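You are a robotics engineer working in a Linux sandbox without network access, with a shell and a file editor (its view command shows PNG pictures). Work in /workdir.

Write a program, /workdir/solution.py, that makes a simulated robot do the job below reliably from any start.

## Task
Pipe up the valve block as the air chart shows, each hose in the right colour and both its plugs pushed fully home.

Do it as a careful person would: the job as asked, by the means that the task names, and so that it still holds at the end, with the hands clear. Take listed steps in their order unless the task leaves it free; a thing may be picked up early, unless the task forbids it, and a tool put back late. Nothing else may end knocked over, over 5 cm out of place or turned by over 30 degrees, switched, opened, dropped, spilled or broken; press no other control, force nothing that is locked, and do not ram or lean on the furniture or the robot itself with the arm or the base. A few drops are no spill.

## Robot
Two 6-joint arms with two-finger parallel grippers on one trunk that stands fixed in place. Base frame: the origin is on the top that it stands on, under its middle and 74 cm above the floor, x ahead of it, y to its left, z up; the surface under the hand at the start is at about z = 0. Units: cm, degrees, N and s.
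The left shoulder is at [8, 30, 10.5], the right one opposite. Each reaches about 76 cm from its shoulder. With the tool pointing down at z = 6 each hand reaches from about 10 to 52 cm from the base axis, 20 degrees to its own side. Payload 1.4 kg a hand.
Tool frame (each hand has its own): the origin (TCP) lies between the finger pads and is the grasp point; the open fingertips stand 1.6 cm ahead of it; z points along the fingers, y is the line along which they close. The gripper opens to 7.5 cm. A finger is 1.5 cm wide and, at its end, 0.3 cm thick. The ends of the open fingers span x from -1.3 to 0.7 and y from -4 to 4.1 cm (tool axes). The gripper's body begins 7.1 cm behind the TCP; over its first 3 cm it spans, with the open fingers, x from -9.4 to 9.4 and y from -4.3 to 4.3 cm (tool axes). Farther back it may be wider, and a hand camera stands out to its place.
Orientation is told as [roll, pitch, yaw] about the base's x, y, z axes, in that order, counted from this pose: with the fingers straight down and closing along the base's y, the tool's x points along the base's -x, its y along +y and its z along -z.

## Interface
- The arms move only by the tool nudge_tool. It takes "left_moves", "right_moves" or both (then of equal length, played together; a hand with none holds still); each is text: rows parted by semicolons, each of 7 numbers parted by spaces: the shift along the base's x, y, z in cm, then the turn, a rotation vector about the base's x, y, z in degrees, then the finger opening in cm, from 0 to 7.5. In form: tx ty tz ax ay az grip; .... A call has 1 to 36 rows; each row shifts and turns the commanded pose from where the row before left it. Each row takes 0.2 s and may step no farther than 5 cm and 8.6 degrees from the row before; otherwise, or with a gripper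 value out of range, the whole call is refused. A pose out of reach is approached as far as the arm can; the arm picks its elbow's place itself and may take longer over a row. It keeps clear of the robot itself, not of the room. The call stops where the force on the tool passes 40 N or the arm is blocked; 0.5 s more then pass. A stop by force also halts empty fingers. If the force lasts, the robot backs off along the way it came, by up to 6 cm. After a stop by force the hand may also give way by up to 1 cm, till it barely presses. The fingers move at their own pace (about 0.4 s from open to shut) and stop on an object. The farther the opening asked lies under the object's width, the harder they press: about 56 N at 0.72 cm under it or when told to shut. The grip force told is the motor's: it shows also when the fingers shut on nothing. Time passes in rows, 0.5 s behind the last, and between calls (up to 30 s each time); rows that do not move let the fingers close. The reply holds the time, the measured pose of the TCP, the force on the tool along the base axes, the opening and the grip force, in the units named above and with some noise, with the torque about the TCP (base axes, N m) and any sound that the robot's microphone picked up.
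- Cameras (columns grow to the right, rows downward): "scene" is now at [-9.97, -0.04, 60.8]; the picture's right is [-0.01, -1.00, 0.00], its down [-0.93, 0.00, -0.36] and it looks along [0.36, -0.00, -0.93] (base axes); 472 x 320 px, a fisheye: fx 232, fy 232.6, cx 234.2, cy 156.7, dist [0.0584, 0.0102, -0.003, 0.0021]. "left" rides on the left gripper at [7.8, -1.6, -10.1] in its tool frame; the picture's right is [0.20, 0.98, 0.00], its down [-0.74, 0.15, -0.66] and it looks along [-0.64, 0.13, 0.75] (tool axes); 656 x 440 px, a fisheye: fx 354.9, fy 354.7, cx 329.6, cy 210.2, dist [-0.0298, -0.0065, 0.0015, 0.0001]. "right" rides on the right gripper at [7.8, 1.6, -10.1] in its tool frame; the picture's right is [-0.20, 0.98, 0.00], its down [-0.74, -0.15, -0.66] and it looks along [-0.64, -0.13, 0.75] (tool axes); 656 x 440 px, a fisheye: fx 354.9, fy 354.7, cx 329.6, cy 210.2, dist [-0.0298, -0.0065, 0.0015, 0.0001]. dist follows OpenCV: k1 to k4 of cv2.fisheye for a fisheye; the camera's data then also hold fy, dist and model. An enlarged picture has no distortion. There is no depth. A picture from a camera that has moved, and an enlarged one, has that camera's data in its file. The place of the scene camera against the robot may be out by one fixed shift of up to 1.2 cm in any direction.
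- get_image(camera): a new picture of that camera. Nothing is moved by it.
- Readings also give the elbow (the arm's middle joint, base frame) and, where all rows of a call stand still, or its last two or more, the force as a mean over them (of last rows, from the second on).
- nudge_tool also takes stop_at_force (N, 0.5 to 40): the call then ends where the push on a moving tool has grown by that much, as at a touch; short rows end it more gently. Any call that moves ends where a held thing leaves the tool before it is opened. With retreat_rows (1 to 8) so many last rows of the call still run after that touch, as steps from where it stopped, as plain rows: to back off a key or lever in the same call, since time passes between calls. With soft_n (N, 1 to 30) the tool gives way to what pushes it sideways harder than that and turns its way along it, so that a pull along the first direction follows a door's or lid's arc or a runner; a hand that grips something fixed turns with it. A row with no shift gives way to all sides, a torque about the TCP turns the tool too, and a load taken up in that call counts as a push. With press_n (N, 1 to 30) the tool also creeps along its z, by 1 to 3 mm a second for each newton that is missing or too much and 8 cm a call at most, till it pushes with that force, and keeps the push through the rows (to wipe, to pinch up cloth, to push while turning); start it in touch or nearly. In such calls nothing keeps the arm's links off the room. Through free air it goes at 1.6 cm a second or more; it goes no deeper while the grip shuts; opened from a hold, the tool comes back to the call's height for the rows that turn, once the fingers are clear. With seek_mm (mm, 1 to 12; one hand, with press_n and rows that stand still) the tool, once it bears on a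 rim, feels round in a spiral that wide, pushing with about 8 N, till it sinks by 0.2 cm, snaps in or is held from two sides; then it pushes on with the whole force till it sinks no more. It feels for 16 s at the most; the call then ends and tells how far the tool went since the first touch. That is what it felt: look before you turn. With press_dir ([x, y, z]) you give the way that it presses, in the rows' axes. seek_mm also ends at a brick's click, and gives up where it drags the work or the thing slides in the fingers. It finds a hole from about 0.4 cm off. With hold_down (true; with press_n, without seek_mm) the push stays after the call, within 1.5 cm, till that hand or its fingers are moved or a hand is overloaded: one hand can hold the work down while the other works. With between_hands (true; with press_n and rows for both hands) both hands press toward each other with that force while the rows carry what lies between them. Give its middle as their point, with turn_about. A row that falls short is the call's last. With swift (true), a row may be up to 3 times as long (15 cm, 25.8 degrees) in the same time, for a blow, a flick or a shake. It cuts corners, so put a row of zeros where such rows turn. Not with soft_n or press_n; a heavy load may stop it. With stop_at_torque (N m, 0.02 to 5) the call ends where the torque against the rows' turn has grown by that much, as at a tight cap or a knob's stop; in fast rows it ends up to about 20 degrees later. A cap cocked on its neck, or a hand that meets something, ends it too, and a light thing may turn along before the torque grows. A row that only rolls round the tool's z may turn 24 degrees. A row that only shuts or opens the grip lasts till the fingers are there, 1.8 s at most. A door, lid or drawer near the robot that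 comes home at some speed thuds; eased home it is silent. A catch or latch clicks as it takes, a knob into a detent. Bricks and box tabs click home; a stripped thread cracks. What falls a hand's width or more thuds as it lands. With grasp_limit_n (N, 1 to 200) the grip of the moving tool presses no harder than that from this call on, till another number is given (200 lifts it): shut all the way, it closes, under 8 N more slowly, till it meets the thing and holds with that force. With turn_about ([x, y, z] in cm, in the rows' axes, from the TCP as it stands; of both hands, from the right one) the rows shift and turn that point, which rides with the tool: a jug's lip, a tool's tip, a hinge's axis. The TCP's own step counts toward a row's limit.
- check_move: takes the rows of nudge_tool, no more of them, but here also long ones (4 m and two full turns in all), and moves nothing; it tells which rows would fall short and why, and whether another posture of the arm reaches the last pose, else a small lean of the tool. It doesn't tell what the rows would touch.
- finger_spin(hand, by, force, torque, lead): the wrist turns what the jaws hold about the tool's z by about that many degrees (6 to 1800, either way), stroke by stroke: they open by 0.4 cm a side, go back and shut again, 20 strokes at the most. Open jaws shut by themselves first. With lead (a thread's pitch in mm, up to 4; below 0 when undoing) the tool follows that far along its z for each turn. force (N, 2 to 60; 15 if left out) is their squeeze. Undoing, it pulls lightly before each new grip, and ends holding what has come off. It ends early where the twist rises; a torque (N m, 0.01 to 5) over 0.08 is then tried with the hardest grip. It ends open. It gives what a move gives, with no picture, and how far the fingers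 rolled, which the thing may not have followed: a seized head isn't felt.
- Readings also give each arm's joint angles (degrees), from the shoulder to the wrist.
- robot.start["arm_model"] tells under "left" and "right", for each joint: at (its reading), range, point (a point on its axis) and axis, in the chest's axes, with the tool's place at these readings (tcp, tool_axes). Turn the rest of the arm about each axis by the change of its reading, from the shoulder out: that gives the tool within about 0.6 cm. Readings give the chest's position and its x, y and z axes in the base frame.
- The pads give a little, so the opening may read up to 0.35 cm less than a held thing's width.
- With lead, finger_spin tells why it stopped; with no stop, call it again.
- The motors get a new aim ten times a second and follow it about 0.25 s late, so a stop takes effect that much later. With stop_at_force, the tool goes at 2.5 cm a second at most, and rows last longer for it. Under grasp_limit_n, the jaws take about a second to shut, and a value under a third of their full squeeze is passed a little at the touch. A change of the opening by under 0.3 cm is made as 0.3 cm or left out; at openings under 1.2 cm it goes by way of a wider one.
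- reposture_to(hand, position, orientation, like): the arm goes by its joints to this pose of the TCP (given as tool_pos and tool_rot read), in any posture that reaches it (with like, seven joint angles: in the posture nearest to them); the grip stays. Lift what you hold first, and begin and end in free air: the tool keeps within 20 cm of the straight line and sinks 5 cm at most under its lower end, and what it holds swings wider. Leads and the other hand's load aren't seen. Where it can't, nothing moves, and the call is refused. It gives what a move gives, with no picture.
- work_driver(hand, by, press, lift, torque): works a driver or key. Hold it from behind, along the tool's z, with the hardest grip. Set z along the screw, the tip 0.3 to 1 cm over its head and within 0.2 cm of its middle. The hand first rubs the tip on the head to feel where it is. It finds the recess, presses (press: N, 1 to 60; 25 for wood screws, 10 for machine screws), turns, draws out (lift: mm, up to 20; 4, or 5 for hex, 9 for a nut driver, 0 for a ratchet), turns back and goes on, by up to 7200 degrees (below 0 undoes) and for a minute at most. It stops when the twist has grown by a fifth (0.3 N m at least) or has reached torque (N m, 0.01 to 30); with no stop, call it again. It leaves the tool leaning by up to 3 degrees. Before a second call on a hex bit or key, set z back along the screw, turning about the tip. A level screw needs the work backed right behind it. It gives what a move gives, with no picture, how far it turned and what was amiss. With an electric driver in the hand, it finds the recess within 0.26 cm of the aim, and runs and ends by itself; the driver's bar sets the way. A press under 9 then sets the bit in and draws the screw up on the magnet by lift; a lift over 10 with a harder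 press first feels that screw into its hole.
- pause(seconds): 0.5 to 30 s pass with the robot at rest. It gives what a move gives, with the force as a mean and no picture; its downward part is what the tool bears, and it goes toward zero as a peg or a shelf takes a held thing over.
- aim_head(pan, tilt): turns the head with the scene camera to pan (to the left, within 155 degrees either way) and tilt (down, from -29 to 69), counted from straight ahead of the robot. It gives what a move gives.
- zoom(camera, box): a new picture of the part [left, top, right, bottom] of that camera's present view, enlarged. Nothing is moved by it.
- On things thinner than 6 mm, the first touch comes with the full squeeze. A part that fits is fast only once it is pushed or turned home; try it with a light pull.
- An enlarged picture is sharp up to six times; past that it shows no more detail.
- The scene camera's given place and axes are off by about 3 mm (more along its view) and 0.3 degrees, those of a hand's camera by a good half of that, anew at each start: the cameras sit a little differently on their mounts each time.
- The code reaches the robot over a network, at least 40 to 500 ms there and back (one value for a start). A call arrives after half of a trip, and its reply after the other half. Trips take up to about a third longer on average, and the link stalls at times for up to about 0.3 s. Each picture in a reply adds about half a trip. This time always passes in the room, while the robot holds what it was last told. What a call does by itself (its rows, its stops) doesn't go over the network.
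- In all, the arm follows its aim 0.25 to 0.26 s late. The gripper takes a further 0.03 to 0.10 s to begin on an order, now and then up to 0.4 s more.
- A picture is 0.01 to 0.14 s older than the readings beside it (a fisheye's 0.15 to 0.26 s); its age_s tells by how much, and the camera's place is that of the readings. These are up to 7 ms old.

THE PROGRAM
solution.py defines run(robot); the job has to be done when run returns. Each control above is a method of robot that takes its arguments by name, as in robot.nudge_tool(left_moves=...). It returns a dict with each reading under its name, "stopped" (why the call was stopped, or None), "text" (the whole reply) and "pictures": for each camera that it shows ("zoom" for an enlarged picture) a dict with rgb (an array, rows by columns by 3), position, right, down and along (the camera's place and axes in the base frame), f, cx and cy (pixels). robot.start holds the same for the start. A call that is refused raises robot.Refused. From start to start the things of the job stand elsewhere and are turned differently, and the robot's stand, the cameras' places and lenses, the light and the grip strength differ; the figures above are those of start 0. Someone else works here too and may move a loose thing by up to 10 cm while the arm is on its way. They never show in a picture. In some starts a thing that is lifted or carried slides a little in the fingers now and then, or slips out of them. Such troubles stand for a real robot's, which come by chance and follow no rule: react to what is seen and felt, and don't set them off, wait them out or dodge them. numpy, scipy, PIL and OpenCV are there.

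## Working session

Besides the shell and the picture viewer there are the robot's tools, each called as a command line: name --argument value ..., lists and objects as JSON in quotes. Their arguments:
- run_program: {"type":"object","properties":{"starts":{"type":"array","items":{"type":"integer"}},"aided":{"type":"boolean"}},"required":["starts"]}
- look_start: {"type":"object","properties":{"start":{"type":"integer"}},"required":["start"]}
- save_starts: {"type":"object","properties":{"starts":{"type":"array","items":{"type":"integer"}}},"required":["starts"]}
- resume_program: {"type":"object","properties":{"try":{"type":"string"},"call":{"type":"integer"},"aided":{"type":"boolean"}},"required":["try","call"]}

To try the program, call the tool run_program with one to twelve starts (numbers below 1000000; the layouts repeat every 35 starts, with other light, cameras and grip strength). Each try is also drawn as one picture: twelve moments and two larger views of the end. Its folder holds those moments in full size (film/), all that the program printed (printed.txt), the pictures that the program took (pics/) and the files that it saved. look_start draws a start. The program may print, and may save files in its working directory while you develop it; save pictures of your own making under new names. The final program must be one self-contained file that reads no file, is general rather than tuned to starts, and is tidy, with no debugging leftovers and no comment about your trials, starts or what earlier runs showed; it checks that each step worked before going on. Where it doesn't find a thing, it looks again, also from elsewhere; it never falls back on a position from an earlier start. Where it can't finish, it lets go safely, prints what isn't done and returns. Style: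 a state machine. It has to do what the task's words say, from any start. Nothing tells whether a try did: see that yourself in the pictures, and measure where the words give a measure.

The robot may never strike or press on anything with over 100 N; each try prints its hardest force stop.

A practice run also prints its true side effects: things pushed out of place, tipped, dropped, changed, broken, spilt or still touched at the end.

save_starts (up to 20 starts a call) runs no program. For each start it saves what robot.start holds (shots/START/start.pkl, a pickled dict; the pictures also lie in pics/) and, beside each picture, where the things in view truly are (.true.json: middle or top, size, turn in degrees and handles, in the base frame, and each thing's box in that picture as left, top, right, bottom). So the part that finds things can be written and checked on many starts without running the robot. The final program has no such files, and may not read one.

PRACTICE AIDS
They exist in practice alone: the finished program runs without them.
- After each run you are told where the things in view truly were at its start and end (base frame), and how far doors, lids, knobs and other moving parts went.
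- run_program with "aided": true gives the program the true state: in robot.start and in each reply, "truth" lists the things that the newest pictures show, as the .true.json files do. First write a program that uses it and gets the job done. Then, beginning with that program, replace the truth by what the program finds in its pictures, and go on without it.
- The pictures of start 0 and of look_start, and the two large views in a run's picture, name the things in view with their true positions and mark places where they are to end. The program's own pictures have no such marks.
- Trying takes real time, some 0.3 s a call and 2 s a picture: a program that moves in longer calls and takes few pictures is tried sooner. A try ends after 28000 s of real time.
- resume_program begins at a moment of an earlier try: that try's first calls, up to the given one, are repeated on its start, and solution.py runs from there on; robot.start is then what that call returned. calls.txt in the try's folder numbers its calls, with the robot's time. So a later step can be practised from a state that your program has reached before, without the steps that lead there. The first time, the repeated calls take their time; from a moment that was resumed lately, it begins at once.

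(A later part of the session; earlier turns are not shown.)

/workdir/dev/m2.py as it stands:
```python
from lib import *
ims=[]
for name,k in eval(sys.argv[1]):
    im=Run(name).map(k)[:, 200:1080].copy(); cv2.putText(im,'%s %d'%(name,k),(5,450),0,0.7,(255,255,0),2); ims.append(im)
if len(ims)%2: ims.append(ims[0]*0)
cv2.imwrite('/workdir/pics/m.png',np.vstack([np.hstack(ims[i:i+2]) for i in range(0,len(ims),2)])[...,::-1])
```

View /workdir/pics/m_a.png

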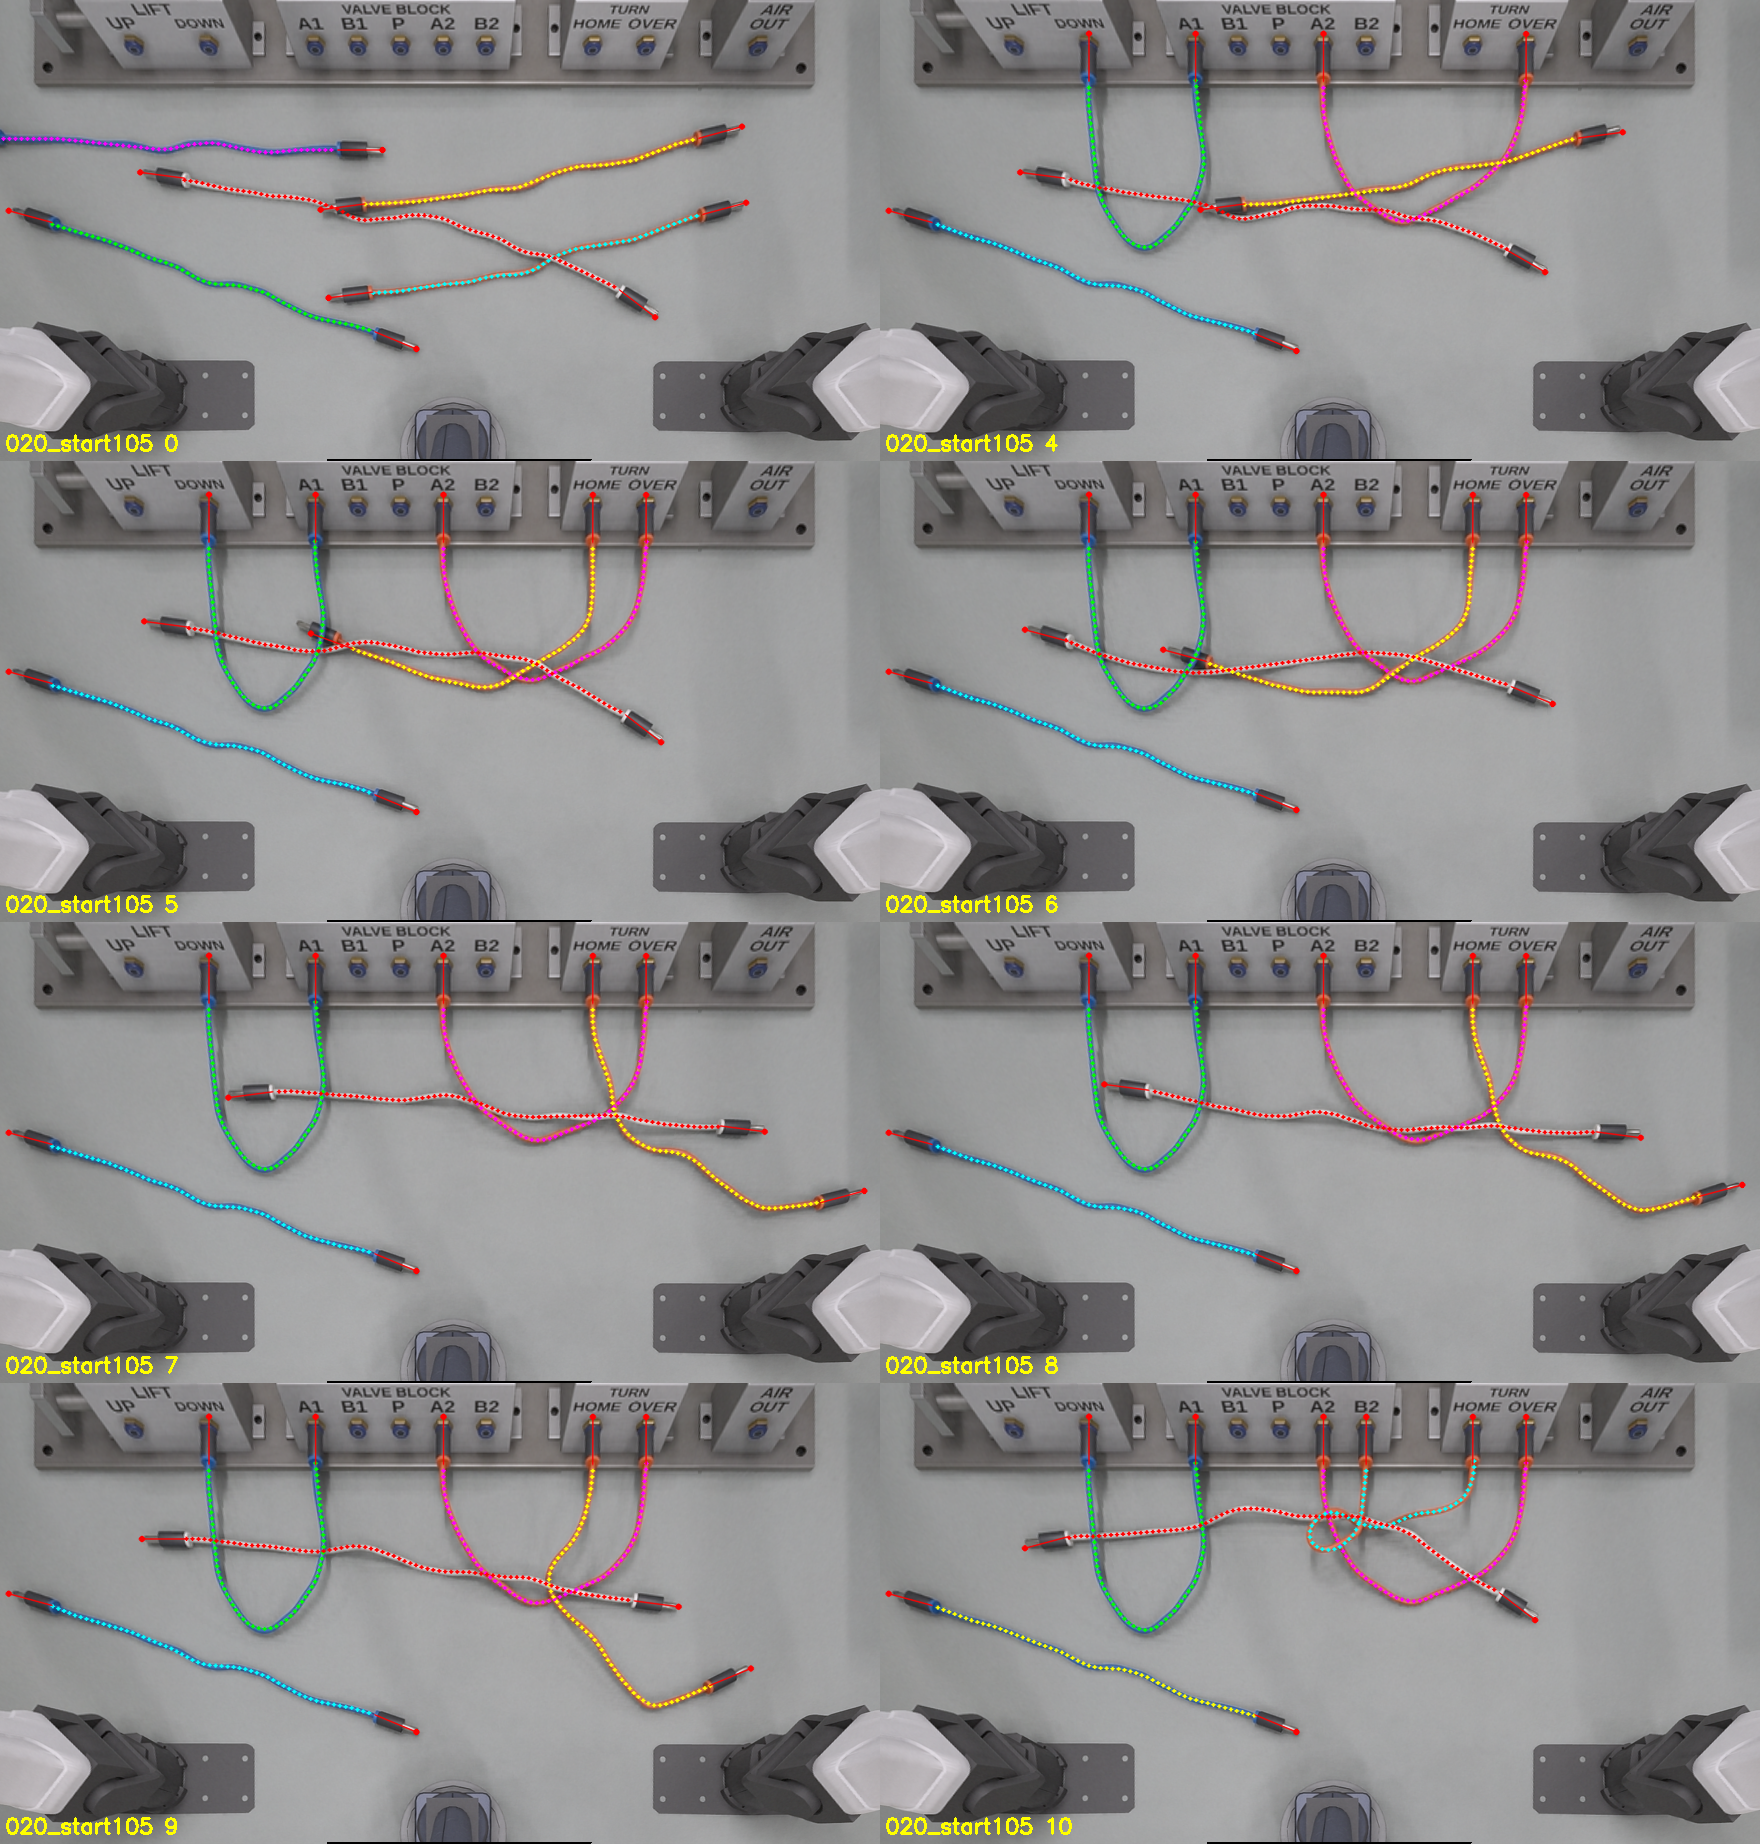

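View /workdir/pics/m.png

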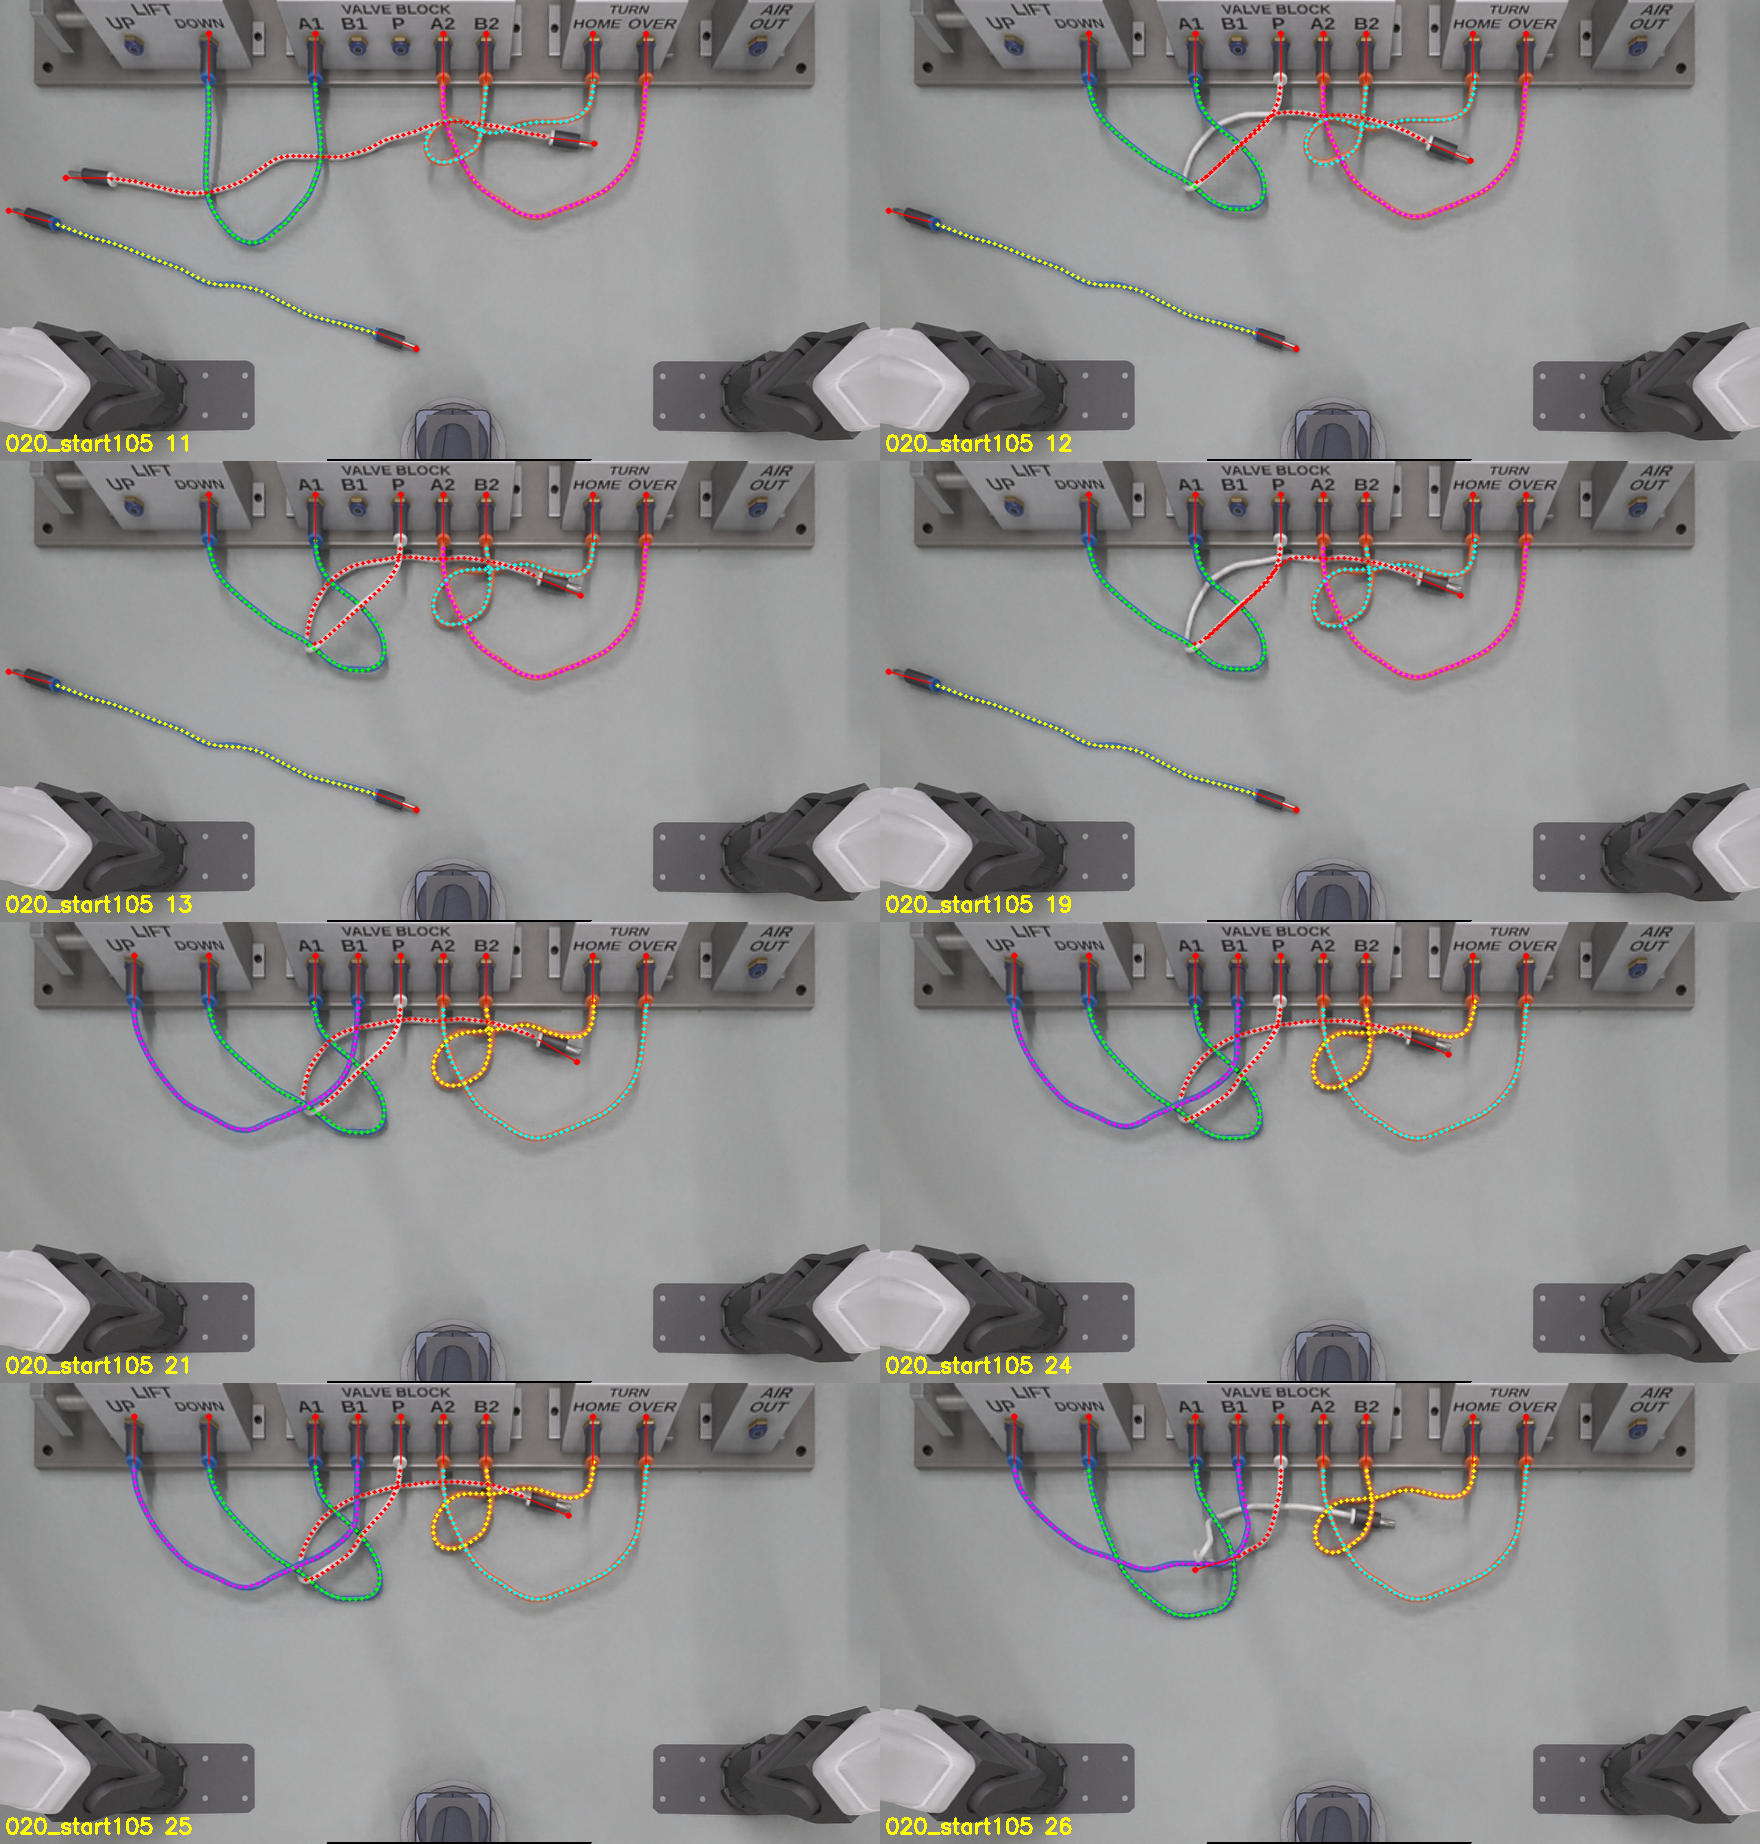

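```bash
cd /workdir/dev; python m2.py "[('020_start113',k) for k in (0,7,9,10,11,12,13,14)]"; cp ../pics/m.png ../pics/m_a.png; python m2.py "[('020_start120',k) for k in (0,7,8,9,10)]+[('019_start76',k) for k in (0,10,12)]"
```

```text
(no output)
```

View /workdir/pics/m_a.png

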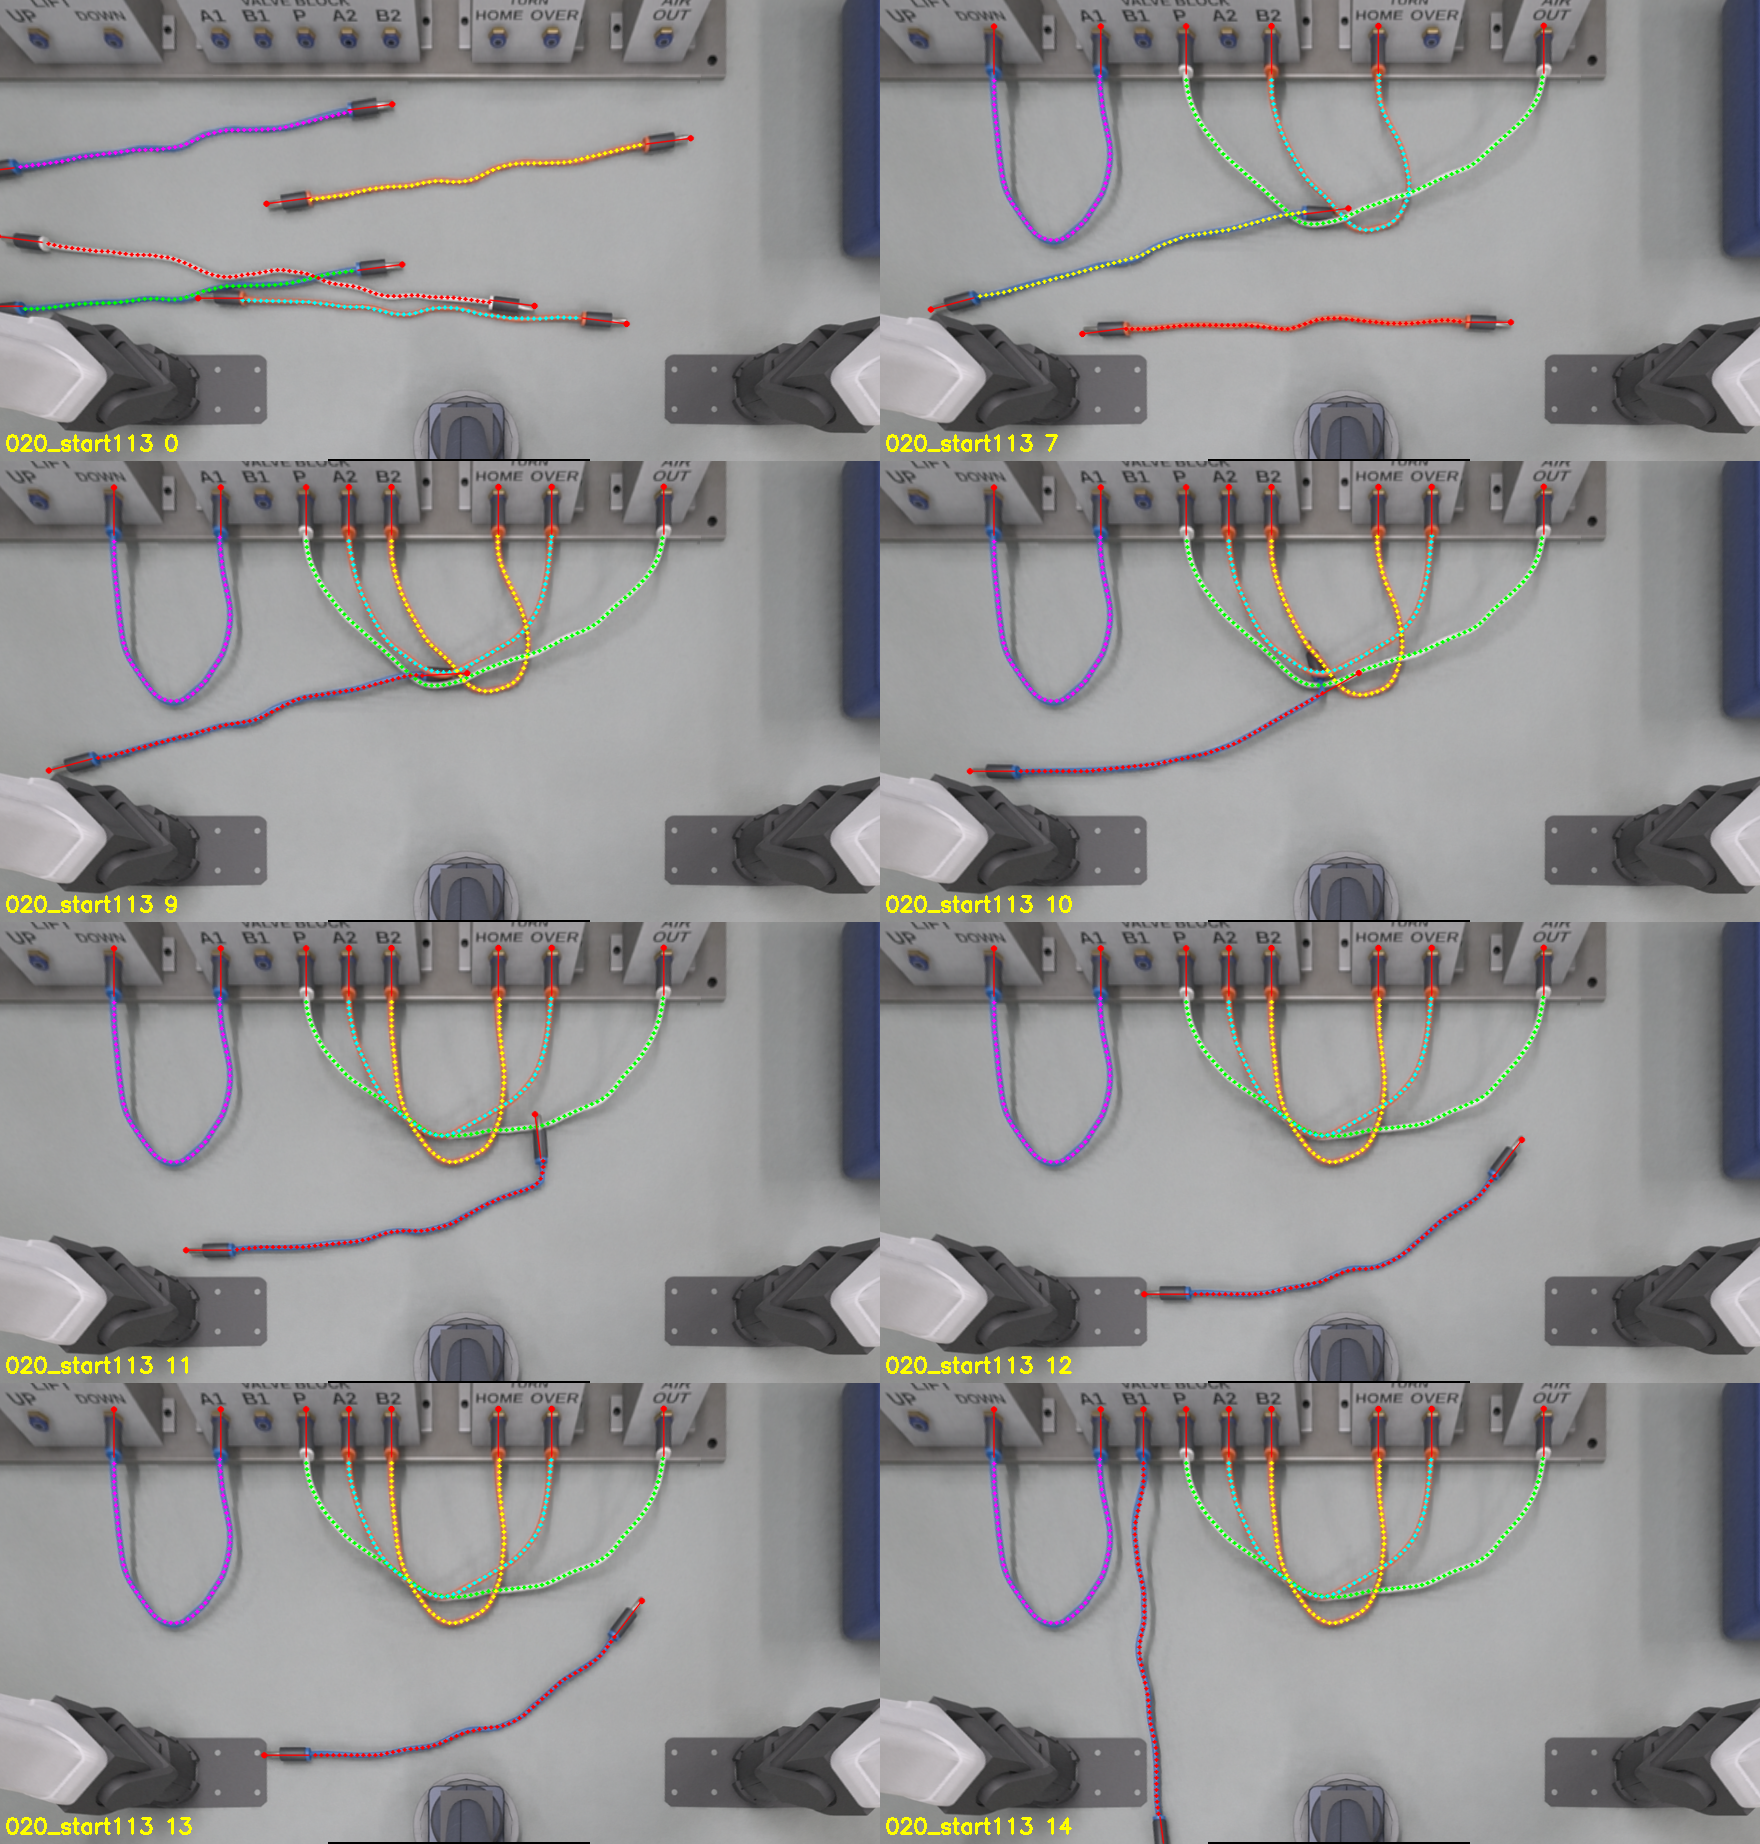

